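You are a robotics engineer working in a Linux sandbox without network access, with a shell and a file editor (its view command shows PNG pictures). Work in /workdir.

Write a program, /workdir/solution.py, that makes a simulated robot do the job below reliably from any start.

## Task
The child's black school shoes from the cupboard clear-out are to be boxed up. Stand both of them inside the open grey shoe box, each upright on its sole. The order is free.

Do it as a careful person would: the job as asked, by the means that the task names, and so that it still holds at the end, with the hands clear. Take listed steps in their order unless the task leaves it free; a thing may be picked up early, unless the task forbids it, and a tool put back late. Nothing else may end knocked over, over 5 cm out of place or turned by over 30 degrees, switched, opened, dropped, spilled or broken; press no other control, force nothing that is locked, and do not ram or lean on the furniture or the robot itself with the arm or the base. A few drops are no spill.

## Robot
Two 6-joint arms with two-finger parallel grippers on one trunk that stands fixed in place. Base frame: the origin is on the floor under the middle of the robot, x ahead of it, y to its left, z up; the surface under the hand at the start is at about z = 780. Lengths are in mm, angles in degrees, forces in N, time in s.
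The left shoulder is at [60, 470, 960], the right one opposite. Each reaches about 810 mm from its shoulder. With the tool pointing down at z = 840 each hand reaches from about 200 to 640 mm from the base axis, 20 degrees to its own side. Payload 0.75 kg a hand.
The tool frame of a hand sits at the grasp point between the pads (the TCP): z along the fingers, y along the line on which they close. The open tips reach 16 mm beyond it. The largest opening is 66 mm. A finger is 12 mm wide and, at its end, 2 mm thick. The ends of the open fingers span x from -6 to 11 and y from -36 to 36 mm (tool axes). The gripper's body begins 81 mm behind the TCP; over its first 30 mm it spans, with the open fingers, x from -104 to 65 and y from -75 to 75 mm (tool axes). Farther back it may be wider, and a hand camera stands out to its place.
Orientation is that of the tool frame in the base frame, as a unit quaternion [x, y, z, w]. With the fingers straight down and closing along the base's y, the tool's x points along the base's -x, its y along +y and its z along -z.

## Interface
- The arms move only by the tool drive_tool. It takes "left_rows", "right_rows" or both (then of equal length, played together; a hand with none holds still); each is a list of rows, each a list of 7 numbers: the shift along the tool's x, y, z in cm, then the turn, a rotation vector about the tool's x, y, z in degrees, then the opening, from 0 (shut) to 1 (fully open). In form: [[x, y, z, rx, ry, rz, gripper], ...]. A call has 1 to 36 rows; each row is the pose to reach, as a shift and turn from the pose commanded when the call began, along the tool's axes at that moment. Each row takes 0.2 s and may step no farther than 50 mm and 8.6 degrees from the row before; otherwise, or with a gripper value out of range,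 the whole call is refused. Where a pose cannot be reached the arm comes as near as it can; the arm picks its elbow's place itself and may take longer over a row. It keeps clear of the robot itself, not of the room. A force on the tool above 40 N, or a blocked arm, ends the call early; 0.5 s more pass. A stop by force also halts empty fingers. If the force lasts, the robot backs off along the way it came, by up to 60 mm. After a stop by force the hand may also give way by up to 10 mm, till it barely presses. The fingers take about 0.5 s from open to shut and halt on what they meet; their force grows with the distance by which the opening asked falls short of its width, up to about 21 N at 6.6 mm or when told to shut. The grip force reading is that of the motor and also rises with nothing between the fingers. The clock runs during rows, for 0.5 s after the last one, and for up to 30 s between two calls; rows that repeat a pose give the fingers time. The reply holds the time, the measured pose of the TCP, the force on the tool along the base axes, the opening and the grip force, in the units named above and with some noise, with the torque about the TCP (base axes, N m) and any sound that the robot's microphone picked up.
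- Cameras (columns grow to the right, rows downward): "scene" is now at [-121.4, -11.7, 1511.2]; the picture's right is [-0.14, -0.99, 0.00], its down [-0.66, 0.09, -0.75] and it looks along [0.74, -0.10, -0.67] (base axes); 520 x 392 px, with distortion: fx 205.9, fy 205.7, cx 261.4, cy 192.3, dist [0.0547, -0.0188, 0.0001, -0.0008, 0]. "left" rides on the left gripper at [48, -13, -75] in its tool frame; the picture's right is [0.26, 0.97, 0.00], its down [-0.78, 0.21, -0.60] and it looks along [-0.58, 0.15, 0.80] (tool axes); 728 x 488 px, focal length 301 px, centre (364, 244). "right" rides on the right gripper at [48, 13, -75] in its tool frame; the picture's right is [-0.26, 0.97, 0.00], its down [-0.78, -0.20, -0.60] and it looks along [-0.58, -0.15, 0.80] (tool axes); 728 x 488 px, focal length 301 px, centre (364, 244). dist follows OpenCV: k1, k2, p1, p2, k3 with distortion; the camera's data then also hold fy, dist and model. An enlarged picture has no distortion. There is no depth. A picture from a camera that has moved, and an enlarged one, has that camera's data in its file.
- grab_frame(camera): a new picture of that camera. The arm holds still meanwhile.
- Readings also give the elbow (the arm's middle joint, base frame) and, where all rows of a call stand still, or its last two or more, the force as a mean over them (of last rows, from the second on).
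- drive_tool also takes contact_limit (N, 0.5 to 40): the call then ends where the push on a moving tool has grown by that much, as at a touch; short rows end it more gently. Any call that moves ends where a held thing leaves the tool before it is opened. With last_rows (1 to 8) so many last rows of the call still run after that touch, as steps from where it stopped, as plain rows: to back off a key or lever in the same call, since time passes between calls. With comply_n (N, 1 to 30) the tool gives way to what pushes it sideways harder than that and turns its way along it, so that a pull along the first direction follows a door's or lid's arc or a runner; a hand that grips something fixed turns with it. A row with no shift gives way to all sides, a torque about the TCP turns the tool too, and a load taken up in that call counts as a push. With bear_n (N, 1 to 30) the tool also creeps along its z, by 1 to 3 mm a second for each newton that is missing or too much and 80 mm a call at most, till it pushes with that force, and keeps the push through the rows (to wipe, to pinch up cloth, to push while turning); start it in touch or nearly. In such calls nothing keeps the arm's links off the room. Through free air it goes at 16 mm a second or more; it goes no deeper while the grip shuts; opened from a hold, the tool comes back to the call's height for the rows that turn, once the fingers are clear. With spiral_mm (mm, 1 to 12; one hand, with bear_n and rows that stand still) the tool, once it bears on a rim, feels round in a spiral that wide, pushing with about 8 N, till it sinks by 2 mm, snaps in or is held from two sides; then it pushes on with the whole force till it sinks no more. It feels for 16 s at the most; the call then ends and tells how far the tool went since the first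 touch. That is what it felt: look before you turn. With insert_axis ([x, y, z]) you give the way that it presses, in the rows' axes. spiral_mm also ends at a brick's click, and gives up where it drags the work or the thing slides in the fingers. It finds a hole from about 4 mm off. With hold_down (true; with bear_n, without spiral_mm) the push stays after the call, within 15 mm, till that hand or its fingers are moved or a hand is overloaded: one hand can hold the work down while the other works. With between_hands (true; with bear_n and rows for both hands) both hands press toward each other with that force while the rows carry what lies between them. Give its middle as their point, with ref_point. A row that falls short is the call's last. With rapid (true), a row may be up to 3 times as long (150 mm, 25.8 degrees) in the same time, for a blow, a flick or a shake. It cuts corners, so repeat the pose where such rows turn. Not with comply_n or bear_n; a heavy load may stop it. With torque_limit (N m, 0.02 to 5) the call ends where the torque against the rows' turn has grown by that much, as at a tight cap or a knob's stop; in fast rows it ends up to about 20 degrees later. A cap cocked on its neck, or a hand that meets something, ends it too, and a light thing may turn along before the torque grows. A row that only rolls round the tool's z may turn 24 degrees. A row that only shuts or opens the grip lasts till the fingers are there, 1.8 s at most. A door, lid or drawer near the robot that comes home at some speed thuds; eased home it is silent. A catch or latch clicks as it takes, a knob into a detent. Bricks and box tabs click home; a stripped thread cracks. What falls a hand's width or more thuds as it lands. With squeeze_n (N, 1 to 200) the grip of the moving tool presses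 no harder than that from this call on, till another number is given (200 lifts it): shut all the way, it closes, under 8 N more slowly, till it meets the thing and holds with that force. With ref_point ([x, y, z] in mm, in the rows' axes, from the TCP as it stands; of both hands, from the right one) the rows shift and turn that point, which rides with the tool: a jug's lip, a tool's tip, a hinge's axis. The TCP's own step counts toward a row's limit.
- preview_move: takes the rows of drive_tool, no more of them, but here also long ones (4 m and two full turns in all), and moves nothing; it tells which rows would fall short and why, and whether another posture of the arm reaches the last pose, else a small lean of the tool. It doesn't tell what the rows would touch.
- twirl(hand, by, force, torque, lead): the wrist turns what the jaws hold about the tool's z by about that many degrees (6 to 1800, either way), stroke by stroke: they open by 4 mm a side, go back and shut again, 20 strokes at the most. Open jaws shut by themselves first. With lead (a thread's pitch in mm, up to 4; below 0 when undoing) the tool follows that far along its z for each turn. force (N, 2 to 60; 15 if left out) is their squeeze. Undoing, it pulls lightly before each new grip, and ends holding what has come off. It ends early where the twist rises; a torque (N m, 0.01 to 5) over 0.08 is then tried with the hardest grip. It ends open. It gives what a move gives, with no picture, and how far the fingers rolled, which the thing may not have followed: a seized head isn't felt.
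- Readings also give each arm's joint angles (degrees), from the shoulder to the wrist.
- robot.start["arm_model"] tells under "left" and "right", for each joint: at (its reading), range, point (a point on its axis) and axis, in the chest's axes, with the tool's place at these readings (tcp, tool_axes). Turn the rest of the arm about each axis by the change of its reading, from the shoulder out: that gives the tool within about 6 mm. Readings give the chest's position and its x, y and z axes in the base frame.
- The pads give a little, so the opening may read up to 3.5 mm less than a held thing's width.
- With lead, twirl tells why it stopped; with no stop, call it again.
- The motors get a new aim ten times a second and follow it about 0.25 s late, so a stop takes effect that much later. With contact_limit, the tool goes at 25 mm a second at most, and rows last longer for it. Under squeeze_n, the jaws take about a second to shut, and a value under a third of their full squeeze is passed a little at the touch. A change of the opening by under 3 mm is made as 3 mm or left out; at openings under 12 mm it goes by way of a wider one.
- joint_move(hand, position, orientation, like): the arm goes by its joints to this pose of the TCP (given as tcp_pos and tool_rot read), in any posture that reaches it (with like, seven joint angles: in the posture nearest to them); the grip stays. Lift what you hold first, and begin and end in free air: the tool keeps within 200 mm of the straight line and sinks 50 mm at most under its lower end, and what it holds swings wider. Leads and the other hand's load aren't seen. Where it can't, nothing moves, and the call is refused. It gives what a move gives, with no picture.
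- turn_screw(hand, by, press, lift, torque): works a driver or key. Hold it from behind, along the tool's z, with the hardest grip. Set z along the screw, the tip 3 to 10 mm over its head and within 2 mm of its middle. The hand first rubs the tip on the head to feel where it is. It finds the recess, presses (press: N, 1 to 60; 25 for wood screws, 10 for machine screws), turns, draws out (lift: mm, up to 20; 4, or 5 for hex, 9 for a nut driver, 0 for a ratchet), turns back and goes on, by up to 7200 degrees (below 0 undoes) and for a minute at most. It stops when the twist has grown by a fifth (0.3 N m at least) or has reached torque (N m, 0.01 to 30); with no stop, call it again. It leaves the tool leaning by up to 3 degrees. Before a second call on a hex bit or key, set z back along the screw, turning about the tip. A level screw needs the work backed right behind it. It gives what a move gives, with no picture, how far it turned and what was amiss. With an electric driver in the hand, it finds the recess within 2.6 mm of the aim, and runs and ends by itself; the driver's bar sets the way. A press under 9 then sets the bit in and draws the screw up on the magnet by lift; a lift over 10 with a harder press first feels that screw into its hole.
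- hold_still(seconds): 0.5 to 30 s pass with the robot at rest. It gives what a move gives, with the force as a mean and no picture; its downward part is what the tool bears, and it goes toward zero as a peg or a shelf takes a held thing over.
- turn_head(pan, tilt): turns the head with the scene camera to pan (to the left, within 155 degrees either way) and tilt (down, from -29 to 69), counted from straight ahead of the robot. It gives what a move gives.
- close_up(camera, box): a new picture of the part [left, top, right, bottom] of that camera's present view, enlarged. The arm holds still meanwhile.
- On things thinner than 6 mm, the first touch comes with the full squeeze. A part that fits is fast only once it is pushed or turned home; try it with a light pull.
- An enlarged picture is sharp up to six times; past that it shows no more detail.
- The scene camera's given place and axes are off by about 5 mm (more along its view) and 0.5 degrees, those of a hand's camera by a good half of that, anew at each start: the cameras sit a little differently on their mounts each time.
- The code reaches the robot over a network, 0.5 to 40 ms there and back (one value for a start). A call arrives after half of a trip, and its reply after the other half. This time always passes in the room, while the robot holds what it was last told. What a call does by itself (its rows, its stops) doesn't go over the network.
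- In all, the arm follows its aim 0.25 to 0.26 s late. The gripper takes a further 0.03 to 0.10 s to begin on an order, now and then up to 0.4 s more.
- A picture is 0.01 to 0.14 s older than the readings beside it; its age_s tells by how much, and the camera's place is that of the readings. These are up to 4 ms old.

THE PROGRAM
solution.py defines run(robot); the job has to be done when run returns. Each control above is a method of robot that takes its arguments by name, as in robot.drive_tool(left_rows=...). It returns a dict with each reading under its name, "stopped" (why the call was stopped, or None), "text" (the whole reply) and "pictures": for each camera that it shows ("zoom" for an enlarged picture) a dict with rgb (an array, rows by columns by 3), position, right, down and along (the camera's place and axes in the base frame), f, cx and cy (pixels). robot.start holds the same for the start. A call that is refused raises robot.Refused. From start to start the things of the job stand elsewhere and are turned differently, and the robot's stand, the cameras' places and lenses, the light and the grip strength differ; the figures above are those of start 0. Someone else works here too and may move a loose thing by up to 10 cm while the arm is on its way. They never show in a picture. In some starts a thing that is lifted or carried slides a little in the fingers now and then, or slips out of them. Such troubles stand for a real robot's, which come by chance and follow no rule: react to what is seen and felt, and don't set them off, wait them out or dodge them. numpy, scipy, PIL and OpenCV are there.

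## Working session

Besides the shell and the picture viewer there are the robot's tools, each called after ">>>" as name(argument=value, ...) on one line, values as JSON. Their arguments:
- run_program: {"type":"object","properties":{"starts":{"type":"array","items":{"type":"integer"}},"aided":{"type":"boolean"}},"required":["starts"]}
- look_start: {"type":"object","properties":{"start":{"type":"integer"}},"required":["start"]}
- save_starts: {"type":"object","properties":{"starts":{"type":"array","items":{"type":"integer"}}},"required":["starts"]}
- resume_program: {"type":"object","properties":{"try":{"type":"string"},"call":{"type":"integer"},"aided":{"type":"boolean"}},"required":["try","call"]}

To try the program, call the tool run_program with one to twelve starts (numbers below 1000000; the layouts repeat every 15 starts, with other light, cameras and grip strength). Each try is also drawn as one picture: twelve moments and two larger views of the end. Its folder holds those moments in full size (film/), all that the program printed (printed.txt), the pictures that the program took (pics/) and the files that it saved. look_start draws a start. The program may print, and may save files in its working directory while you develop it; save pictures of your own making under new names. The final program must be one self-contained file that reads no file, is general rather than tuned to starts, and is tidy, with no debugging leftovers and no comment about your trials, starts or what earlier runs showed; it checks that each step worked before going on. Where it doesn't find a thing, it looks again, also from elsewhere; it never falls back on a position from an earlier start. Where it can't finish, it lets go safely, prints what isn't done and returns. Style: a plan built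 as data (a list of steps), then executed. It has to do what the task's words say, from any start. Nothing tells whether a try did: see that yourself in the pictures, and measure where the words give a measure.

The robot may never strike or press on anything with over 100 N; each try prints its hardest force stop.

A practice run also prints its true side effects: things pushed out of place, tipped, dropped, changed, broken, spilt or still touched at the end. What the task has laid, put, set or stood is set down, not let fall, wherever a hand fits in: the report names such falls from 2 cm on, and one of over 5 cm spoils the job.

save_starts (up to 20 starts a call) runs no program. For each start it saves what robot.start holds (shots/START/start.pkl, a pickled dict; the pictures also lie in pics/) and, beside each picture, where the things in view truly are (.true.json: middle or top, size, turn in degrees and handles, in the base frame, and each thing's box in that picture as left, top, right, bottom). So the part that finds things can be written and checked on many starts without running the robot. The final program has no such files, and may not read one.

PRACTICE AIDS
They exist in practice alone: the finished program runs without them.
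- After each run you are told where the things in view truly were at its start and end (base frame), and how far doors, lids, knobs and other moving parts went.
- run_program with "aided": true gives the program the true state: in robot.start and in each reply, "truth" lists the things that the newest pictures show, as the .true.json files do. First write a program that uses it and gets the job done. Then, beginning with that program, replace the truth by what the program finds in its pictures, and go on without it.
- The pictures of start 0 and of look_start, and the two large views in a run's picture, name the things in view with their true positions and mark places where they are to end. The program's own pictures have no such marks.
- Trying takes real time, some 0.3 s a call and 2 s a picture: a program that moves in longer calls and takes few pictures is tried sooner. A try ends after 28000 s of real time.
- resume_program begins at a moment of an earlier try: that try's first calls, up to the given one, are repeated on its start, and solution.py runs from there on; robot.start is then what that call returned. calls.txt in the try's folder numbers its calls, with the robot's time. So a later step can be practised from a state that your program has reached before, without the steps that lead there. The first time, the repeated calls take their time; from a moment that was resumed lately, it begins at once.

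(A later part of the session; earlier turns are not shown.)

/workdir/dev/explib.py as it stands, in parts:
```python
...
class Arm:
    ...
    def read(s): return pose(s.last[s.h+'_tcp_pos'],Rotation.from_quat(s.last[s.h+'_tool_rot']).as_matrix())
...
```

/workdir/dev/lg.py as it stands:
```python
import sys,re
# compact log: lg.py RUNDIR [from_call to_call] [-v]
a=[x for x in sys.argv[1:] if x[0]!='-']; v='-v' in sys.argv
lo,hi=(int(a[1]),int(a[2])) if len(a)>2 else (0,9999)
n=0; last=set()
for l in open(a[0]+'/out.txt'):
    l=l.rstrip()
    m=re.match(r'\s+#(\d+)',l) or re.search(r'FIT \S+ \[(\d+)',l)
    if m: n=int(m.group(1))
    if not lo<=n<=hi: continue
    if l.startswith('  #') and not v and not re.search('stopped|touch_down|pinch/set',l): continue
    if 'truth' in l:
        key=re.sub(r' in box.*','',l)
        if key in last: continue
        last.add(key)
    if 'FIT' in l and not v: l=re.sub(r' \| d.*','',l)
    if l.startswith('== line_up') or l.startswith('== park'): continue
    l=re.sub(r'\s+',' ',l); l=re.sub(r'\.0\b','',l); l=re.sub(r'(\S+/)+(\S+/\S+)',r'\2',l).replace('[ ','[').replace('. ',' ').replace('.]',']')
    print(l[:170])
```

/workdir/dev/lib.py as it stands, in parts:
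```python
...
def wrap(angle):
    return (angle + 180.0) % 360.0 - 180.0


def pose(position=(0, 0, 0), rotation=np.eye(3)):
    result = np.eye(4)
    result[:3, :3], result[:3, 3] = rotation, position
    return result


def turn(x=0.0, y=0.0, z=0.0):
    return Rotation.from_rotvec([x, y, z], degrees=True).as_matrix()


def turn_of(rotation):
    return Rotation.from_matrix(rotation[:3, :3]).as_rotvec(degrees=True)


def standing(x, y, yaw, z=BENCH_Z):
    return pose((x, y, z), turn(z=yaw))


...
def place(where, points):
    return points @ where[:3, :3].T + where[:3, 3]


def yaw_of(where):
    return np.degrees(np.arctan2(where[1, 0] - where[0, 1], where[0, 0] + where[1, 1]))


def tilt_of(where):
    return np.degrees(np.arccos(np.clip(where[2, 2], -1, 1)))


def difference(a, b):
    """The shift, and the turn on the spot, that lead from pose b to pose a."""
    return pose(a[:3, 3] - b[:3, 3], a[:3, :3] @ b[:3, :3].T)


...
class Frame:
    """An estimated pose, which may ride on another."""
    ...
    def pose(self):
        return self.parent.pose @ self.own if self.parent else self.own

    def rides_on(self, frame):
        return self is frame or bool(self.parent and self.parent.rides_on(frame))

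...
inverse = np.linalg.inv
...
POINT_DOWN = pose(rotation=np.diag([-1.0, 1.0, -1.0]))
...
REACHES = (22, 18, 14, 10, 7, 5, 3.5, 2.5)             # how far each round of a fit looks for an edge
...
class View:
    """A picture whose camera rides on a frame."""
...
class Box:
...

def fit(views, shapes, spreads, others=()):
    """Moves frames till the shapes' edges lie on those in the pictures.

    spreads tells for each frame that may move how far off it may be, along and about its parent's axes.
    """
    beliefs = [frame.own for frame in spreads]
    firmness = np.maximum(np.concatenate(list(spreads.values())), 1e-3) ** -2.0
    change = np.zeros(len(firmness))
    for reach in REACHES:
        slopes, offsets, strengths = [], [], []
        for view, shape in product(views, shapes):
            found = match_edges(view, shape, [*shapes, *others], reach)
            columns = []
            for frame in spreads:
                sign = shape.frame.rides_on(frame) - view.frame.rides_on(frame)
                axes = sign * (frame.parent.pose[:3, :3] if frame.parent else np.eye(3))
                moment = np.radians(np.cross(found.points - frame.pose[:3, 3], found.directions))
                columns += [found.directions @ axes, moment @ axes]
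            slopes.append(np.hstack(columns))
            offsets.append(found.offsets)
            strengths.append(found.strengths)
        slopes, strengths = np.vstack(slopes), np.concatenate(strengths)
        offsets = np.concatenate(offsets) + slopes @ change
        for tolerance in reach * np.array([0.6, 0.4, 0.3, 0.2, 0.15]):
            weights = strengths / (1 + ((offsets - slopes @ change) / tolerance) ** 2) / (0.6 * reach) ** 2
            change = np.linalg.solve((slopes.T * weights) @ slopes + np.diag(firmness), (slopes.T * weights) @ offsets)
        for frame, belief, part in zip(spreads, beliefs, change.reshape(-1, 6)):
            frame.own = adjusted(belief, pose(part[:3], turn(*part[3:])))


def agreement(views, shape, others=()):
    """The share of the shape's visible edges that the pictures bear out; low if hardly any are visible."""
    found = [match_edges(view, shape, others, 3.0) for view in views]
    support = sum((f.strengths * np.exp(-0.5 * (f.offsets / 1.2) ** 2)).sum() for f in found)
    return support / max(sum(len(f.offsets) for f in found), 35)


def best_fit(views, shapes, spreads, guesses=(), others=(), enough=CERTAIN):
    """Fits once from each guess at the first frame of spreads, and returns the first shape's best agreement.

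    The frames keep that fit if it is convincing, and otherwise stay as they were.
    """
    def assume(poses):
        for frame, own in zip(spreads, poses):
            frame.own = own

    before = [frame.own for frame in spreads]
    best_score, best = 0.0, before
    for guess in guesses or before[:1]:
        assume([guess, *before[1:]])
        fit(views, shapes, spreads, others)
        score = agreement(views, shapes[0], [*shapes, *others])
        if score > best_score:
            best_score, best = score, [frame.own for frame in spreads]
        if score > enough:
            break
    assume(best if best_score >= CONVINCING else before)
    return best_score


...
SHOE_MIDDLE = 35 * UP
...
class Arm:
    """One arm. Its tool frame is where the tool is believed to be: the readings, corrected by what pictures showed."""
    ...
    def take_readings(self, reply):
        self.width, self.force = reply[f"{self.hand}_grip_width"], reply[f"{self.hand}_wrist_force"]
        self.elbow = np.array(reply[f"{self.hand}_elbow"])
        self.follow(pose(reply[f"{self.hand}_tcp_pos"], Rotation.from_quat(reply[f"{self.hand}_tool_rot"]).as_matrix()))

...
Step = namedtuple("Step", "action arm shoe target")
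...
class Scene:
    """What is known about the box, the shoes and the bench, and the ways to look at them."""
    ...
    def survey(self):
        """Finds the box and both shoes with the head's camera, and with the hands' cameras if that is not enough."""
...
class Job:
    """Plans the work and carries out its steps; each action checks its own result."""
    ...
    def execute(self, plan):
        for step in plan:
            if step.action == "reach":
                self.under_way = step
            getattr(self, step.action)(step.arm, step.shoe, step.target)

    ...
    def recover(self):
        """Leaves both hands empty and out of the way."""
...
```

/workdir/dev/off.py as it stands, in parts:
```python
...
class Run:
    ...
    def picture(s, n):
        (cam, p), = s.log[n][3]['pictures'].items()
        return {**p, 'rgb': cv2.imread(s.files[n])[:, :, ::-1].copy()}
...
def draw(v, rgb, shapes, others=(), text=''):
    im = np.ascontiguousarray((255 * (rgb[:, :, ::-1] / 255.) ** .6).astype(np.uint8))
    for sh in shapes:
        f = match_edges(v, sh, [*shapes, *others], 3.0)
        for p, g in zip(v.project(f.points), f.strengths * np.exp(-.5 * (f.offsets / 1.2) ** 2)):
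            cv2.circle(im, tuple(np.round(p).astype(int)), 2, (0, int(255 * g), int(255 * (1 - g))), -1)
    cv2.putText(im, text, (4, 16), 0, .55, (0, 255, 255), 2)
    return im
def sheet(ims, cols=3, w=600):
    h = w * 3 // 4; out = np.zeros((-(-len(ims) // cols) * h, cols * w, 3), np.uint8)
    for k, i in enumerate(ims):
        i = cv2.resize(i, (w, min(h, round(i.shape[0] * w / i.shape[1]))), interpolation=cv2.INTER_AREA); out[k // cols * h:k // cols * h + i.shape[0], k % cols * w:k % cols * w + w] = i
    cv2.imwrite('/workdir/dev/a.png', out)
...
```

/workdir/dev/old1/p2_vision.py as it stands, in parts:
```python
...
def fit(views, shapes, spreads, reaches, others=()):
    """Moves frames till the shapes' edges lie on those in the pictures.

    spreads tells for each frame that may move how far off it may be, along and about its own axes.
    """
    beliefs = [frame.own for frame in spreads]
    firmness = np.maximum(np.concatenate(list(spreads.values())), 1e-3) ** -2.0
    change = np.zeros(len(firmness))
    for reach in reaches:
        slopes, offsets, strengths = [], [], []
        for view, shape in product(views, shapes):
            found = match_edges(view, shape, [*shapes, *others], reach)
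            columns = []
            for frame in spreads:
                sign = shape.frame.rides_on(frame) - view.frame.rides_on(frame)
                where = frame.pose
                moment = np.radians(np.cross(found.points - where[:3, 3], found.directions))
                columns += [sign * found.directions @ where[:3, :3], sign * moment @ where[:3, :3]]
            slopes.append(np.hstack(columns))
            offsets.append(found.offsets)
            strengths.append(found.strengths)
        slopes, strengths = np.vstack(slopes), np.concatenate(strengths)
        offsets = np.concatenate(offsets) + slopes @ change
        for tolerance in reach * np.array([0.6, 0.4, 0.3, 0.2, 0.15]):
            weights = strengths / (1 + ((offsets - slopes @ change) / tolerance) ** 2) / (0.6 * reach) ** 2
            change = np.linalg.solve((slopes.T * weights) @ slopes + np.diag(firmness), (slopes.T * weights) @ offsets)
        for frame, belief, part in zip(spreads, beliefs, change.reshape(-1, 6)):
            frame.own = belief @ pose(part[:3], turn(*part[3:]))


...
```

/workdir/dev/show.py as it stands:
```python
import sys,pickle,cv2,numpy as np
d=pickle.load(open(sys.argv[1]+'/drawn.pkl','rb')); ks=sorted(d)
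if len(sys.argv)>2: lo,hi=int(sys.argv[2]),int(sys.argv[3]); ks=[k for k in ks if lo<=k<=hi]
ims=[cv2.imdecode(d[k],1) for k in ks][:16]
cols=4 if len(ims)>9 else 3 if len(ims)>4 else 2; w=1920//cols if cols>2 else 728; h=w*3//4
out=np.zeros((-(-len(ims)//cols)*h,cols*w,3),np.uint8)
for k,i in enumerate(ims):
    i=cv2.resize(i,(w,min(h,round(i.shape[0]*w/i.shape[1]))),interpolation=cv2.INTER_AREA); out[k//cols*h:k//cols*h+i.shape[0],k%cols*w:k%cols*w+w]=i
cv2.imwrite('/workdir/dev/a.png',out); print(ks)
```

```bash
cd /workdir/dev; python3 lg.py ../runs/028_start59 -v | grep -B52 "SETBACK the shoe does not" | cut -c1-200
```

```text
 FIT sight_load/sight_box [140] Box 0.65 [0.65] [382.2 -61.4 780 ] yaw -15.6 tilt 0 | d [0.5 0.2 -0 -0 -0 -0 ] 0.1s
 FIT lift/sight_load [139, 140] Shoe -1 0.65 [0.82, 0.57] [401 -525.5 992.9] yaw 60.2 tilt 0 | d [3.6 -0.4 0 0.1 0.7 -1.4] [2.8 -0.5 -0.1 -0.1 0.4 -0.4] 2.2s
 belief -1 [401 -525.5 992.9] yaw 60.2 tilt 0 in box [143.1 -441.8 212.9] yaw 75.8 tilt 0
 truth [395, -531, 1029] 59 0 [994, 1065] in box [0 0] 0 []
== carry right -1 [40.9 -46.6 4 ] yaw 6.8 tilt 0
 #141 t=152.5 move/drive right 12 [363.1 -94.1 1031.4] F [-13, -15.9, -10.1] w 3.1 32.5
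 belief -1 [413.2 -122.8 985 ] yaw -8.6 tilt 1.6 in box [46.3 -50.8 205 ] yaw 7 tilt 1.6
 truth [406, -134, 1016] -10 6 [969, 1063] in box [46.9 -58.3] 6 ([377, -65], -16)
== lower right -1 [40.9 -46.6 4 ] yaw 6.8 tilt 0
 FIT sight_load/sight_box [143] Box 0.84 [0.84] [381.8 -61.4 780 ] yaw -15.6 tilt 0 | d [-0.4 -0 -0 -0 -0 0 ] 0.1s
 FIT sight_goal/sight_load [142, 143] Shoe -1 0.85 [0.8, 0.88] [410.6 -131.4 978.9] yaw -10.1 tilt 6.6 | d [3.3 -7.6 -2.2 -0.2 6 -1.6] [0.7 -6.8 -3.1 -1 0.7 -1.1] 0.2s
 FIT line_up/sight_goal [142, 143] Box 0.85 [0.97, 0.84, 0.79, 0.84, 0.83, 0.82] [381.8 -61.4 780 ] yaw -15.6 tilt 0 | d [-1.9 0.4 4.5 0.5 -2.7 0.8] [-2.7 0.7 3.1 -0.1 -0
 belief -1 [408.3 -130.7 982.3] yaw -9.9 tilt 6.3 in box [44.1 -59.6 202.3] yaw 5.6 tilt 6.3
 truth [406, -133, 1016] -10 6 [969, 1063] in box [46.6 -57.4] 6 ([377, -65], -16)
 #144 t=155.1 move/drive right 4 [363.8 -80.2 1014.8] F [-12.9, -15.2, -5.9] w 3.1 32.8
 #145 t=156.2 move/drive right 3 [365.4 -80.4 996.9] F [5.2, 5.9, 5.1] w 3.1 32.7
 #146 t=157.4 move/drive right 3 [364.8 -82.3 975.6] F [8, 9.8, 2.7] w 3.1 33.1
 FIT sight_load/sight_box [148] Box 0.9 [0.9] [381.9 -61.6 780 ] yaw -15.6 tilt 0 | d [0.1 -0.2 0 -0 -0 -0.1] 0.1s
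 FIT sight_goal/sight_load [147, 148] Shoe -1 0.84 [0.73, 0.92] [410.5 -117.8 923.9] yaw -8.7 tilt 7.6 | d [0.9 -0.2 -1.2 -0.2 -0.3 -0 ] [0.6 0.1 -1.6 -0.4 0.9 -0.6] 0.1s
 FIT line_up/sight_goal [147, 148] Box 0.9 [0.72, 0.9, 0.72, 0.92, 0.8, 0.85] [381.9 -61.6 780 ] yaw -15.6 tilt 0 | d [-1.3 0.2 1.6 0.3 -1.1 1 ] [-1.3 0.3 1.7 -0 -0.2 0.1
 belief -1 [409.4 -117.5 925.7] yaw -8.6 tilt 7.4 in box [41.5 -46.4 145.7] yaw 7 tilt 7.4
 truth [408, -121, 958] -9 8 [908, 1008] in box [45.2 -45.3] 7 ([377, -65], -16)
 #149 t=159.4 move/drive right 3 [364.4 -83.1 958.9] F [5.9, 7.6, 2.5] w 3.1 33.2
 #150 t=160.3 move/drive right 2 [364.2 -83.2 949.4] F [5.9, 7.4, 3.3] w 3.1 33.1
 FIT sight_load/sight_box [152] Box 0.9 [0.9] [381.9 -61.6 780 ] yaw -15.6 tilt 0 | d [-0 0 -0 -0 -0 0] 0.1s
 FIT sight_goal/sight_load [151, 152] Shoe -1 0.7 [0.73, 0.67] [411.4 -110.5 897.8] yaw -2.7 tilt 6.9 | d [-1 2.6 -0.9 1.3 -0.1 5.9] [0.3 2.5 0.4 0.6 0.4 2.2] 2.2s
 FIT line_up/sight_goal [151, 152] Box 0.89 [0.58, 0.9, 0.71, 0.68, 0.75, 0.87] [381.9 -61.6 780 ] yaw -15.6 tilt 0 | d [0.6 -0.5 0.2 -1.3 -0.4 -1.3] [-0.1 0.1 0.2 -0.3 -
 belief -1 [412 -110.3 898.5] yaw -2.2 tilt 6.5 in box [42.1 -38.8 118.5] yaw 13.4 tilt 6.5
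 truth [408, -122, 932] -9 8 [883, 981] in box [45.5 -46.2] 7 ([377, -65], -16)
 #153 t=164.7 move/drive right 3 [363.2 -86.3 930 ] F [7.5, 10.9, 2.4] w 3.1 33.2
 #154 t=165.8 move/drive right 3 [364.3 -86.1 920.4] F [1.3, 2.8, 4.9] w 3.1 32.6
 #155 t=167.1 move/drive right 3 [364.9 -87.2 902.6] F [-2.4, -2.2, 3] w 3.1 32.8
 #156 t=168.2 move/drive right 3 [365.4 -87.6 888.1] F [2.6, 3.5, 4.7] w 3.1 33.5
 FIT sight_load/sight_box [158] Box 0.87 [0.87] [381 -65.4 780 ] yaw -16.8 tilt 0 | d [-0.9 -3.8 -0 -0 -0 -1.2] 0.1s
 FIT sight_goal/sight_load [157, 158] Shoe -1 0.72 [0.72, 0.72] [407.9 -125.9 836.1] yaw -14.7 tilt 6.8 | d [2.3 -2.6 -1.5 -1.6 0.2 -5.5] [0.3 1.2 0.2 1.6 1.8 -2.7] 2.0s
 FIT line_up/sight_goal [157, 158] Box 0.87 [0, 0.87, 0.7, 0.56, 0.78, 0.85] [381 -65.4 780 ] yaw -16.8 tilt 0 | d [-0.2 -1.4 -1.2 -1.9 -0.9 2.6] [0.5 -1.2 0.3 -2.5 -1.5 
 belief -1 [410.7 -128.2 838.9] yaw -13.2 tilt 5.8 in box [46.6 -51.5 58.9] yaw 3.6 tilt 5.8
 truth [346, -23, 819] -19 0 [784, 854] in box [-42.1 35.2] -2 ([376, -69], -17)
 truth [404, -130, 870] -15 8 [821, 919] in box [44.6 -50.1] 2 ([376, -69], -17)
 #159 t=172.3 move/drive right 3 [359 -85.3 868.8] F [2.6, 2.8, 4.3] w 3.1 33.1
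 #160 t=173.4 move/drive right 3 [359 -83.5 852.3] F [2.6, 3.4, 4] w 3.1 33.4
 #161 t=175.8 move/drive right 8 [355.1 -80.1 830.4] F [-5.2, -6.6, -1] w 3.1 33.1 8 stopped in row 8 (right hand): the force on the tool changed by as much as
 #162 t=176.6 move/drive right 1 [354.9 -80.4 830.5] F [-6.6, -9.7, -1.5] w 3.1 33.1
 belief -1 [404 -118.1 781.8] yaw -9.6 tilt 4.6 in box [37.3 -43.8 1.8] yaw 7.3 tilt 4.6
 truth [350, -22, 819] -19 0 [784, 854] in box [-42.4 36.2] -2 ([380, -69], -17)
 truth [397, -120, 819] -12 0 [784, 854] in box [31.2 -43.8] 5 ([380, -69], -17)
== release right -1 [40.9 -46.6 4 ] yaw 6.8 tilt 0
 #163 t=177.7 set_fingers/drive right 3 [355.6 -80.6 830.6] F [-6.4, -9.9, -0.7] w 18 0.2
 #164 t=179.2 move/drive right 5 [354.5 -80.1 937.7] F [-0.3, -1, -7.8] w 18 0.1
 FIT release/sight_box [166] Box 0.89 [0.89] [385.7 -65 780 ] yaw -16.5 tilt 0 | d [4.7 0.4 -0 -0 -0 0.3] 0.1s
 FIT release [165, 166] Box 0.89 [0.88, 0.89] [385.7 -65 780 ] yaw -16.5 tilt 0 | d [-0.5 0.2 0.9 -0.1 -0.1 -0.5] [-0 0 -0 -0 -0 0] 0.1s
 FIT release [165, 166] Shoe -1 0.61 [0.71, 0.54] [396.8 -123.9 787.1] yaw -10.2 tilt 9.3 | d [-14.4 -6.2 3.1 -8.8 3.1 -0.9] [-0.2 0.4 1.9 -0.5 1.3 -0.2] 0.5s
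!!!! SETBACK the shoe does not stand as it should
```

```bash
cd /workdir/dev; python3 show.py ../runs/029_start79 79 94; python3 lg.py ../runs/029_start79 -v | grep -E "\[(79|87|93), " | cut -c1-330; cat off.py
```

```text
[79, 80, 87, 88, 93, 94]
 FIT sight_goal/sight_load [79, 80] Shoe -1 0.83 [0.7, 0.89] [377.2 -100.4 915.1] yaw -97.8 tilt 0.5 | d [-0.5 0.3 -0.8 -0.3 0.1 0.6] [-0.4 0.2 -0.5 -0.7 -0.2 0.6] 0.1s
 FIT line_up/sight_goal [79, 80] Box 0.89 [0.87, 0.89, 0.69, 0.89, 0.8, 0.86] [337.6 -60 780 ] yaw 89.4 tilt 0 | d [-1.3 0.6 1.7 0.6 -0.5 -0.4] [-1.1 0.2 1.5 0.2 -0.1 -0 
 FIT sight_goal/sight_load [87, 88] Shoe -1 0.72 [0.57, 0.81] [378.9 -99.9 890 ] yaw -98.3 tilt 0.4 | d [0.8 0.1 -2 -0.2 0.3 -0 ] [2.7 -1.3 2.9 -2.1 -1.3 2.2] 1.2s
 FIT line_up/sight_goal [87, 88] Box 0.85 [0.23, 0.9, 0.6, 0.58, 0.78, 0.85] [337.5 -59.9 780 ] yaw 89.4 tilt 0 | d [-0.4 4.6 3.5 1.3 0.4 -0.3] [1 -1.2 2.3 -5.7 -12.9 -1.
 FIT sight_goal/sight_load [93, 94] Shoe -1 0.64 [0.61, 0.66] [370.8 -105.8 845.6] yaw -103.8 tilt 15.1 | d [-0.2 -0.4 1 -5 0.2 -6.4] [0.8 -1.1 2.9 -0.1 -0.4 -1.9] 1.7s
 FIT line_up/sight_goal [93, 94] Box 0.81 [0, 0.87, 0.63, 0.67, 0.73, 0.78] [337.5 -59.9 780 ] yaw 89.4 tilt 0 | d [-0.4 0.6 0.6 1.6 -1.1 0.6] [-1 0.8 1.6 -0.3 -0.4 -1 ] 
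"""offline helpers: rebuild views of a run"""
import pickle, glob, json, sys
from lib import *
import lib
np.set_printoptions(suppress=True, precision=1)
class Run:
    def __init__(s, name):
        s.dir = glob.glob(f'/workdir/runs/{name}')[0]; s.log = pickle.load(open(s.dir + '/log.pkl', 'rb'))
        files = sorted(glob.glob(s.dir + '/pics/*.png'))
        files = [f for f in files if not f.split('/')[-1].startswith('000')]
        s.files = dict(zip([i for i, l in enumerate(s.log) if i and l[3]['pictures']], files))
    def picture(s, n):
        (cam, p), = s.log[n][3]['pictures'].items()
        return {**p, 'rgb': cv2.imread(s.files[n])[:, :, ::-1].copy()}
    def last(s, n, key):
        while key not in s.log[n][3]: n -= 1
        return s.log[n][3][key]
    def tool(s, n, hand):
        return pose(s.last(n, hand + '_tcp_pos'), Rotation.from_quat(s.last(n, hand + '_tool_rot')).as_matrix())
def draw(v, rgb, shapes, others=(), text=''):
    im = np.ascontiguousarray((255 * (rgb[:, :, ::-1] / 255.) ** .6).astype(np.uint8))
    for sh in shapes:
        f = match_edges(v, sh, [*shapes, *others], 3.0)
        for p, g in zip(v.project(f.points), f.strengths * np.exp(-.5 * (f.offsets / 1.2) ** 2)):
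            cv2.circle(im, tuple(np.round(p).astype(int)), 2, (0, int(255 * g), int(255 * (1 - g))), -1)
    cv2.putText(im, text, (4, 16), 0, .55, (0, 255, 255), 2)
    return im
def sheet(ims, cols=3, w=600):
    h = w * 3 // 4; out = np.zeros((-(-len(ims) // cols) * h, cols * w, 3), np.uint8)
    for k, i in enumerate(ims):
        i = cv2.resize(i, (w, min(h, round(i.shape[0] * w / i.shape[1]))), interpolation=cv2.INTER_AREA); out[k // cols * h:k // cols * h + i.shape[0], k % cols * w:k % cols * w + w] = i
    cv2.imwrite('/workdir/dev/a.png', out)
def P(M): return f'{M[:3,3]} rot {turn_of(M)}'
```

View /workdir/dev/a.png

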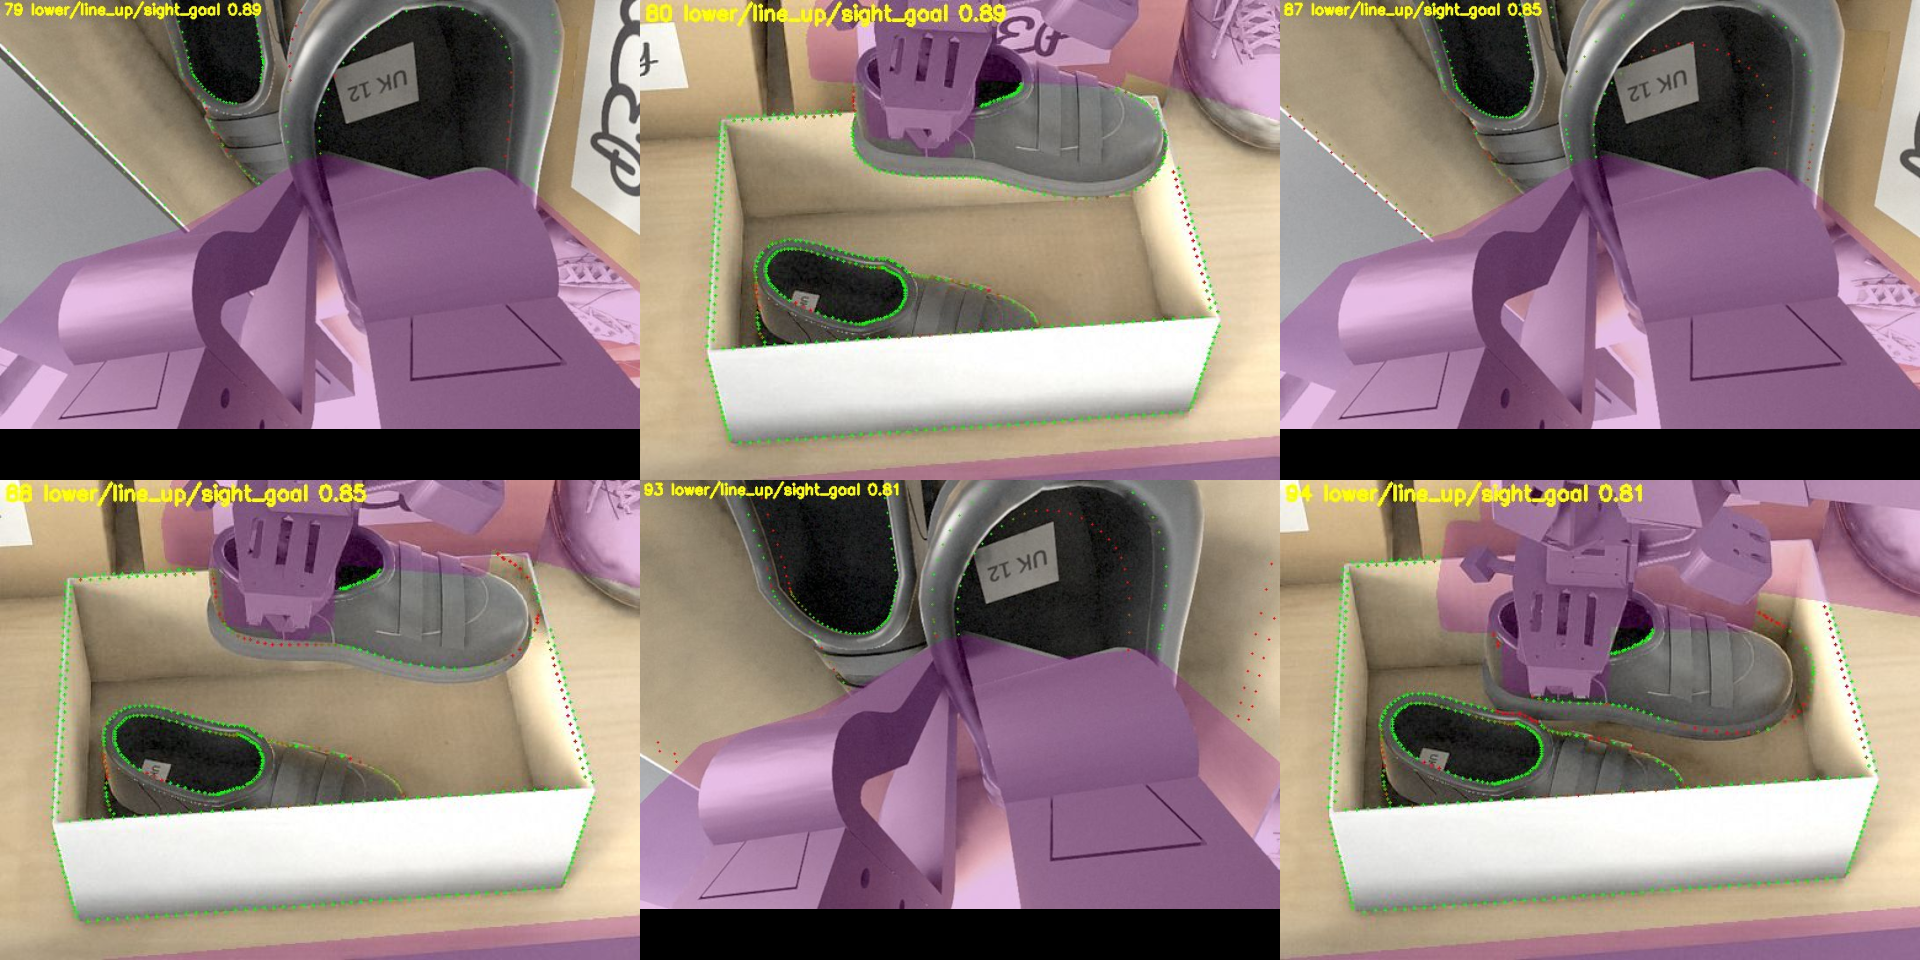

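```bash
cd /workdir/dev; cat > replay.py <<'E'
"""open-loop replay of logged runs through the present perception; reports errors of the held shoe against the truth"""
import sys, importlib, glob, pickle, cv2, numpy as np, time
lib = importlib.import_module(sys.argv[1]); globals().update({k: v for k, v in vars(lib).items() if not k.startswith('__')})
class Desync(Exception): pass
class Fake:
    Refused = KeyError
    def __init__(s, d):
        s.log = pickle.load(open(d + '/log.pkl', 'rb')); s.i = 1; s.start = s.log[0][3]; s.truth = None
        files = [f for f in sorted(glob.glob(d + '/pics/*.png')) if not f.split('/')[-1].startswith('000')]
        s.files = dict(zip([i for i, l in enumerate(s.log) if i and l[3]['pictures']], files))
    def take(s, name):
        if s.i >= len(s.log) or s.log[s.i][0] != name: raise Desync(f'{s.i} {name}')
        r = s.log[s.i][3]
        if s.i in s.files: r = {**r, 'pictures': {c: {**p, 'rgb': cv2.imread(s.files[s.i])[:, :, ::-1].copy()} for c, p in r['pictures'].items()}}
        if r.get('truth'): s.truth = r['truth']
        s.i += 1; return r
    def __getattr__(s, name): return lambda **kw: s.take(name)
def eat(*words):
    def f(arm, *a, opening=None, **k):
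        r = arm.robot
        while r.i < len(r.log) and r.log[r.i][0] == 'drive_tool' and any(w in r.log[r.i][1] for w in words) and arm.hand + '_rows' in r.log[r.i][2]:
            arm.take_readings(r.take('drive_tool'))
    return f
Arm.descend, Arm.touch_down, Arm.rise, Arm.set_fingers = eat('descend'), eat('touch_down'), eat('rise'), eat('set_fingers')
Arm.travel = Arm.park = eat('travel', 'park'); Arm.insist = eat('insist'); Arm.move = eat('lift/move')
ROWS = []
def score(tag, sc, shoe):
    T = sc.camera.robot.truth; b = [t for t in T if t['name'] == 'shoe box' and 'centre' in t]
    ss = [t for t in T if t['name'] == 'school shoe']
    if not b or not ss: return
    B = standing(*b[0]['centre'][:2], b[0]['yaw']); Bb = sc.box.frame.pose
    if abs(wrap(yaw_of(B) - yaw_of(Bb))) > 90: B = B @ pose(rotation=turn(z=180))
    rel = inverse(Bb) @ shoe.frame.pose; c = place(rel, SHOE_MIDDLE)
    t = min(ss, key=lambda t: np.linalg.norm(place(inverse(B), np.array(t['centre'])) - c))
    ROWS.append((sc.camera.robot.name, sc.camera.robot.i, tag, *(c - place(inverse(B), np.array(t['centre']))), wrap(yaw_of(rel) - t['yaw'] + yaw_of(B)), tilt_of(rel) - t['tilt']))
_sg = Scene.sight_goal
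def sg(sc, arm, shoe):
    r = _sg(sc, arm, shoe); score('goal', sc, shoe); return r
Scene.sight_goal = sg
_rel = Job.release
def rel(j, arm, shoe, goal):
    try: _rel(j, arm, shoe, goal)
    finally: score('release', j.scene, shoe)
Job.release = rel
def logged_plan(job, lines):
    """the steps of the next logged plan"""
    import re
    steps = []
    while lines and not lines[0].startswith('== plan'):
        l = lines.pop(0); w = l.split()
        if l.startswith(('== reach', '== pinch', '== lift', '== carry', '== lower', '== release', '== park')):
            arm = [a for a in job.arms if a.hand == w[2]][0]
            if w[1] == 'park': steps.append(Step('park', arm, None, None)); continue
            shoe = [s for s in job.scene.shoes if s.foot == int(w[3])][0]
            n = [float(v) for v in re.findall(r'-?\d+\.?\d*', l)][1:]
            if w[1] == 'reach': target = pose(n[:3], turn(z=n[3])) @ POINT_DOWN
            if w[1] == 'carry': target = Frame(standing(*n[:2], n[3], n[2]), job.scene.box.frame if n[2] < 100 else None)
            steps.append(Step(w[1], arm, shoe, target))
    return steps
for d in sorted(sum((glob.glob(f'../runs/{p}') for p in sys.argv[3:]), [])):
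    r = Fake(d); r.name = d[8:]; lines = open(d + '/out.txt').read().split('\n')
    job = Job(r); plans = [i for i in range(2, len(r.log)) if 'overview' in r.log[i][1] and 'survey' in r.log[i][1] and 'overview' not in r.log[i - 1][1]]
    for at in plans[:-1]:
        while not lines.pop(0).startswith('== plan'): pass
        for k in range(r.i, at):
            if r.log[k][0] == 'drive_tool':
                for a in job.arms:
                    if a.hand + '_rows' in r.log[k][2]: a.take_readings(r.log[k][3])
        r.i = at
        for s in job.scene.shoes:
            if any(s.frame.rides_on(a.tool) for a in job.arms): s.frame = Frame(standing(*s.frame.pose[:2, 3], yaw_of(s.frame.pose)))
        try: job.scene.survey(); job.execute(logged_plan(job, lines))
        except (Setback, Desync, IndexError) as e: print(r.name, r.i, type(e).__name__, e, flush=True)
pickle.dump(ROWS, open(sys.argv[2], 'wb'))
E
cat > rsum.py <<'E'
import sys,pickle,numpy as np,glob
np.set_printoptions(suppress=True,precision=1)
for name in sys.argv[1:]:
    R=sum((pickle.load(open(f,'rb')) for f in sorted(glob.glob(f'rp_{name}_*.pkl'))),[])
    for tag in ('goal','release'):
        A=np.array([r[3:] for r in R if r[2]==tag]); toe=np.hypot(A[:,0],A[:,1])+abs(np.radians(A[:,3]))*100
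        print(name,tag,len(A),'rms',np.sqrt((A**2).mean(0)),'toe err pct50/90/97/max',np.percentile(toe,[50,90,97,100]),'n>10',(toe>10).sum(),'tilt>5',(abs(A[:,4])>5).sum())
E
cat > rp.sh <<'E'
#!/bin/bash
export OMP_NUM_THREADS=1 OPENBLAS_NUM_THREADS=1
python3 replay.py $1 rp_$1_a.pkl '028_*' '025_start5*' > rp_$1_a.txt 2>&1 &
python3 replay.py $1 rp_$1_b.pkl '029_*' '025_start[34]*' > rp_$1_b.txt 2>&1
wait; python3 rsum.py $1
E
chmod +x rp.sh; cat mc3.txt; pkill -f mc.py; cp lib.py v0.py; time python3 replay.py v0 rp_t_a.pkl '029_start79' '028_start59'; python3 rsum.py t
```

```text
8 620 []
9 570 []
10 520 []
11 570 []
028_start59 28 Setback the shoe slipped out of the fingers
028_start59 36 Desync 36 close_up
028_start59 100 Desync 100 close_up
028_start59 125 Desync 125 close_up
028_start59 175 Desync 175 close_up
029_start79 100 Setback the shoe did not come to rest where it should
029_start79 126 Desync 126 close_up
t goal 8 rms [2.  3.1 9.2 3.9 6.8] toe err pct50/90/97/max [ 4.4 13.9 21.5 24.8] n>10 1 tilt>5 2
t release 1 rms [1.3 2.2 0.  0.  0. ] toe err pct50/90/97/max [2.6 2.6 2.6 2.6] n>10 0 tilt>5 0
real	0m23.613s
user	0m23.504s
sys	0m0.220s
```

```bash
cd /workdir/dev; python3 - <<'E'
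s=open('replay.py').read()
s=s.replace("""        except (Setback, Desync, IndexError) as e: print(r.name, r.i, type(e).__name__, e, flush=True)
""","""        except (Setback, Desync, IndexError) as e:
            print(r.name, r.i, type(e).__name__, e, flush=True)
            try: job.recover()
            except Desync: pass
""")
s=s.replace("Arm.move = eat('lift/move')","Arm.move = eat('lift/move')\nArm.set_fingers = lambda arm, o: (setattr(arm, 'opening', o), eat('set_fingers')(arm))")
s=s.replace("""        try: job.scene.survey(); job.execute""","""        end = next(k for k in range(at, len(r.log)) if r.log[k][0] == 'drive_tool')
        try:
            try: job.scene.survey()
            except Desync: print(r.name, r.i, 'survey desync')
            r.i = end; job.execute""")
open('replay.py','w').write(s)
E
time ./rp.sh v0; cat rp_v0_*.txt | grep -v "slipped out\|not where"
```

```text
v0 goal 308 rms [2.9 2.6 3.2 1.6 2.4] toe err pct50/90/97/max [ 3.2  9.  16.1 24.8] n>10 26 tilt>5 14
v0 release 79 rms [2.  1.2 0.8 1.  1. ] toe err pct50/90/97/max [ 2.1  5.2  7.2 17.1] n>10 2 tilt>5 1
025_start56 73 Setback the shoe has slid too far in the fingers
028_start59 167 Setback the shoe does not stand as it should
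029_start79 100 Setback the shoe did not come to rest where it should
real	3m51.055s
user	7m9.112s
sys	0m2.001s
```

```bash
cd /workdir/dev; cat > rworst.py <<'E'
import sys,pickle,numpy as np,glob
R=sum((pickle.load(open(f,'rb')) for f in sorted(glob.glob(f'rp_{sys.argv[1]}_*.pkl'))),[])
for r in R:
    e=np.hypot(r[3],r[4])+abs(np.radians(r[6]))*100
    if e>float(sys.argv[2]) or abs(r[7])>6: print(r[:3],np.round(r[3:],1).tolist())
E
python3 rworst.py v0 10
python3 - <<'E'
s=open('/workdir/dev/lib.py').read()
s=s.replace("def fit(views, shapes, spreads, others=()):","def fit(views, shapes, spreads, others, reaches):").replace("    for reach in REACHES:\n","    for reach in reaches:\n")
s=s.replace('''    for guess in guesses or before[:1]:
        assume([guess, *before[1:]])
        fit(views, shapes, spreads, others)
        score = agreement(views, shapes[0], [*shapes, *others])
''','''    for guess, reaches in [(before[0], REACHES[4:]), *product(guesses or before[:1], [REACHES])]:
        assume([guess, *before[1:]])
        fit(views, shapes, spreads, others, reaches)
        score = np.mean([agreement(views, shape, [*shapes, *others]) for shape in shapes])
''').replace("        if score > enough:\n            break\n    assume","        if best_score > enough and reaches is REACHES:\n            break\n    assume")
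open('/workdir/dev/v1.py','w').write(s)
E
time ./rp.sh v1; cat rp_v1_*.txt | grep -v "slipped out\|not where"; python3 rworst.py v1 10
```

```text
('025_start52', 194, 'goal') [8.9, -5.5, -7.0, 0.2, 6.9]
('025_start53', 36, 'goal') [9.3, -5.8, 3.8, -0.5, 0.4]
('025_start53', 94, 'goal') [-2.2, 5.2, 5.7, 4.0, 1.3]
('025_start56', 30, 'goal') [-1.0, -4.0, 3.1, 3.5, -1.2]
('028_start59', 56, 'goal') [-3.8, -0.7, 10.6, -3.0, 8.3]
('028_start59', 153, 'goal') [0.4, 8.6, 1.3, 6.4, -1.5]
('028_start59', 167, 'release') [-3.4, -3.8, 7.4, 1.3, 9.3]
('028_start59', 195, 'goal') [-1.2, -5.8, 9.6, -1.0, 10.6]
('028_start59', 211, 'goal') [-5.5, -8.3, 7.7, -4.9, 8.0]
('028_start59', 220, 'release') [2.3, -6.0, -0.0, -6.1, 0.0]
('028_start61', 118, 'goal') [6.3, 4.8, 3.6, 3.3, 14.3]
('028_start66', 100, 'goal') [-3.6, -2.9, 2.7, 5.6, -6.3]
('028_start68', 118, 'goal') [-1.3, -6.8, 3.7, -3.9, -0.4]
('028_start69', 73, 'goal') [5.7, -13.7, -2.2, 0.3, 12.1]
('028_start70', 32, 'goal') [-0.5, 7.6, 10.9, -2.4, -1.3]
('028_start70', 88, 'goal') [2.0, 5.1, 4.3, 2.7, 3.0]
('025_start41', 99, 'release') [5.1, 1.0, 0.0, -3.6, 0.0]
('025_start44', 56, 'goal') [12.6, -1.1, -1.5, -1.0, 6.9]
('025_start47', 200, 'goal') [3.3, -5.0, -3.1, 3.4, -1.8]
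('029_start74', 48, 'goal') [-1.5, -6.8, 3.7, -5.2, 0.9]
('029_start74', 113, 'goal') [-0.8, -8.6, -5.5, -6.7, 4.4]
('029_start75', 120, 'goal') [1.5, -4.1, 2.1, 5.1, 1.2]
('029_start76', 117, 'goal') [13.9, 1.9, -10.1, 0.6, 9.7]
('029_start77', 142, 'goal') [-4.0, -5.7, 2.7, 5.2, 0.7]
('029_start78', 46, 'goal') [-0.1, -8.0, -1.5, -6.1, 3.0]
('029_start79', 89, 'goal') [-2.6, -2.8, 11.0, -3.1, 13.0]
('029_start79', 95, 'goal') [-4.3, 5.4, 18.4, -10.2, 13.6]
('029_start83', 48, 'goal') [16.5, -6.5, 5.2, -1.5, 0.8]
('029_start83', 54, 'goal') [13.3, 0.6, -3.3, -2.6, 7.5]
('029_start83', 57, 'goal') [13.8, 1.5, -2.4, -2.8, 8.4]
('029_start83', 63, 'goal') [1.6, -3.9, -2.8, -3.8, 6.0]
('029_start83', 113, 'goal') [-2.9, 14.2, 7.6, 5.1, 1.9]
Still running in the background as job /tmp/bash_jobs.1000/10852776874a (pid 7577).
```

```bash
cd /workdir/dev; tail -n +33 /tmp/bash_jobs.1000/10852776874a/stdout; cat /tmp/bash_jobs.1000/10852776874a/stderr
```

```text
v1 goal 304 rms [2.6 2.3 3.1 1.2 1.7] toe err pct50/90/97/max [ 3.   6.7 10.7 28.3] n>10 11 tilt>5 10
v1 release 76 rms [1.9 1.3 0.9 0.8 0.8] toe err pct50/90/97/max [ 1.9  3.9  6.6 18.2] n>10 1 tilt>5 1
025_start56 73 Setback the shoe has slid too far in the fingers
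028_start61 126 Setback the shoe did not come to rest where it should
029_start72 112 survey desync
029_start72 112 IndexError list index out of range
029_start76 122 Setback the shoe did not come to rest where it should
029_start79 100 Setback the shoe did not come to rest where it should
('025_start53', 29, 'goal') [5.4, -8.6, -1.6, -2.5, 5.3]
('025_start53', 36, 'goal') [7.1, -9.0, -5.9, -3.1, 6.7]
('025_start53', 40, 'goal') [7.5, -12.7, -10.0, -5.4, 8.7]
('025_start53', 46, 'goal') [6.0, -14.6, -10.6, -7.2, 3.8]
('025_start53', 55, 'release') [6.7, -8.3, 6.4, -4.3, 5.7]
('028_start59', 56, 'goal') [-0.6, 0.4, 5.7, -4.0, 10.6]
('028_start59', 63, 'goal') [0.9, 5.0, -3.5, 3.1, 3.7]
('028_start70', 32, 'goal') [-0.3, 8.0, 10.4, -2.2, -1.8]
('025_start44', 66, 'goal') [5.9, 4.8, 0.1, -0.2, -7.0]
('029_start74', 113, 'goal') [-0.0, -7.4, -7.4, -6.2, 5.4]
('029_start75', 120, 'goal') [4.2, -3.3, -0.2, 3.1, 2.0]
('029_start83', 48, 'goal') [17.2, -2.9, 1.4, 1.0, -2.5]
('029_start83', 54, 'goal') [14.9, 1.1, -4.1, -2.3, 5.8]
('029_start83', 57, 'goal') [17.7, 1.1, -6.4, -2.2, 7.7]
('029_start83', 63, 'goal') [0.5, -2.5, -3.0, -2.7, 7.8]

real	9m54.592s
user	14m53.673s
sys	0m3.525s
```

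```bash
cd /workdir/dev; python3 - <<'E'
s=open('replay.py').read()
s=s.replace("ROWS = []\n","""ROWS = []
import os
if os.environ.get('V'):
    import off
    np.set_printoptions(suppress=True, precision=1, linewidth=200)
    _vi = View.__init__
    def vi(s, picture, *a): _vi(s, picture, *a); s.rgb = picture['rgb']; s.n = r.i - 1
    View.__init__ = vi
    _bf = lib.best_fit; IMS = {}
    lo, hi = map(int, os.environ['V'].split(','))
    def bf(views, shapes, spreads, guesses=(), others=(), **kw):
        before = {f: f.pose for f in spreads}; sc = _bf(views, shapes, spreads, guesses, others, **kw)
        if lo <= r.i <= hi:
            print(sys._getframe(1).f_code.co_name, [v.n for v in views], round(sc, 2), [round(float(agreement([v], sh, [*shapes, *others])), 2) for sh in shapes for v in views], *[np.r_[difference(f.pose, b)[:3, 3], turn_of(difference(f.pose, b))] for f, b in before.items()][:2])
            for v in views: IMS[v.n] = off.draw(v, v.rgb, shapes, others, str(v.n))
        if r.i > hi: off.sheet(list(IMS.values())[-6:]); sys.exit()
        return sc
    lib.best_fit = bf
""")
open('replay.py','w').write(s)
E
V=18,42 python3 replay.py v1 /tmp/x.pkl 025_start53; cp a.png b.png; echo; V=38,59 python3 replay.py v1 /tmp/x.pkl 029_start83; python3 -c "
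import cv2,numpy as np
cv2.imwrite('a.png',np.vstack([cv2.imread('b.png'),cv2.imread('a.png')]))"
```

```text
sight_shoe [17] 0.94 [0.94] [ 0.6  0.9 -1.2 -0.5  0.5 -0.3] [-0.3 -0.4  0.   0.  -0.   0.2]
pinch [22] 0.71 [0.71] [-8.9  2.  -0.1 -2.   2.1 -2.4]
sight_box [25] 0.71 [0.71] [ 0.6  0.3 -0.  -0.  -0.  -0.1]
sight_load [24, 25] 0.81 [0.73, 0.84] [ 4.7  1.6 -1.9  4.   0.2  0.7] [ 4.3  0.8 -2.2  1.6  0.7  0.9]
sight_box [28] 0.86 [0.86] [-0.1 -0.  -0.  -0.  -0.   0.1]
sight_load [27, 28] 0.65 [0.74, 0.37] [-0.9 -2.9  0.2 -1.2  0.1 -0.8] [-0.5 -2.4 -0.4 -0.2 -0.1 -0.1]
sight_goal [27, 28] 0.72 [0.53, 0.86, 0.73, 0.32] [-1.6 -1.8  0.9 -0.2 -4.2 -1. ] [-1.3 -1.2  1.   0.2 -3.9 -1.9]
sight_box [35] 0.84 [0.84] [-0.3 -0.  -0.  -0.  -0.  -0. ]
sight_load [34, 35] 0.73 [0.74, 0.25] [-0.6  2.  -0.1  0.5 -0.4  0.1] [-0.5  1.9 -0.3  0.2  0.  -0.2]
sight_goal [34, 35] 0.78 [0.79, 0.84, 0.74, 0.26] [ 2.3 -1.8 -1.7  2.3  1.3 -0.2] [ 2.4 -1.8 -1.9  2.5  0.9 -0.1]
sight_box [39] 0.83 [0.83] [ 0.3 -0.  -0.  -0.  -0.   0. ]
sight_load [38, 39] 0.68 [0.68, 0.08] [ 0.5 -0.4 -0.   0.6  0.9 -2.3] [-0.3 -1.8 -0.3 -0.2  0.   0.1]
sight_goal [38, 39] 0.75 [0.79, 0.83, 0.69, 0.11] [ 1.4 -1.9 -0.7  3.3  1.3  0.3] [ 1.3 -2.2 -0.9  3.2  1.5  0.6]

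029_start83 20 Setback the shoe is not where it should be
pinch [41] 0.84 [0.84] [-6.   2.   0.1 -0.4  2.3 -1.8]
sight_box [44] 0.79 [0.79] [ 0.5  0.3 -0.  -0.  -0.   0. ]
sight_load [43, 44] 0.75 [0.75, 0.75] [ 3.4 -0.3 -0.6  1.9  1.  -1.3] [ 2.9 -0.2 -0.3  1.   0.9 -0.5]
sight_box [47] 0.88 [0.88] [-0.  -0.1 -0.  -0.  -0.   0. ]
sight_load [46, 47] 0.72 [0.73, 0.34] [ 5.6 -7.9  7.2 -4.9  8.1  2.5] [ 5.8 -6.4  5.2 -1.2  0.   1.1]
sight_goal [46, 47] 0.75 [0.48, 0.87, 0.75, 0.36] [-0.1 -0.1 -0.5 -0.9 -0.6  1.3] [ 0.1  0.4 -0.7 -0.5 -1.2  0.7]
sight_box [53] 0.9 [0.9] [ 0.  0. -0. -0. -0.  0.]
sight_load [52, 53] 0.71 [0.76, 0.65] [-0.1  6.9  1.2 -0.5  6.3 -3.5] [-0.8  6.1 -0.9 -0.1  0.9 -1.3]
sight_goal [52, 53] 0.8 [0.68, 0.9, 0.77, 0.67] [ 0.6  0.6 -2.  -0.1 -3.3 -0.1] [ 0.5  0.5 -0.1 -0.5  0.5 -0.2]
sight_box [56] 0.86 [0.86] [-0.1 -0.  -0.  -0.  -0.  -0. ]
sight_load [55, 56] 0.7 [0.75, 0.57] [ 0.2  0.8 -0.1  0.  -0.7  0. ] [ 0.1  0.7  0.3 -0.1  0.2  0.2]
sight_goal [55, 56] 0.77 [0.69, 0.86, 0.73, 0.63] [ 2.  -2.  -3.   1.8  1.1  0.5] [ 2.3 -1.8 -2.6  2.5  1.4 -0.1]
```

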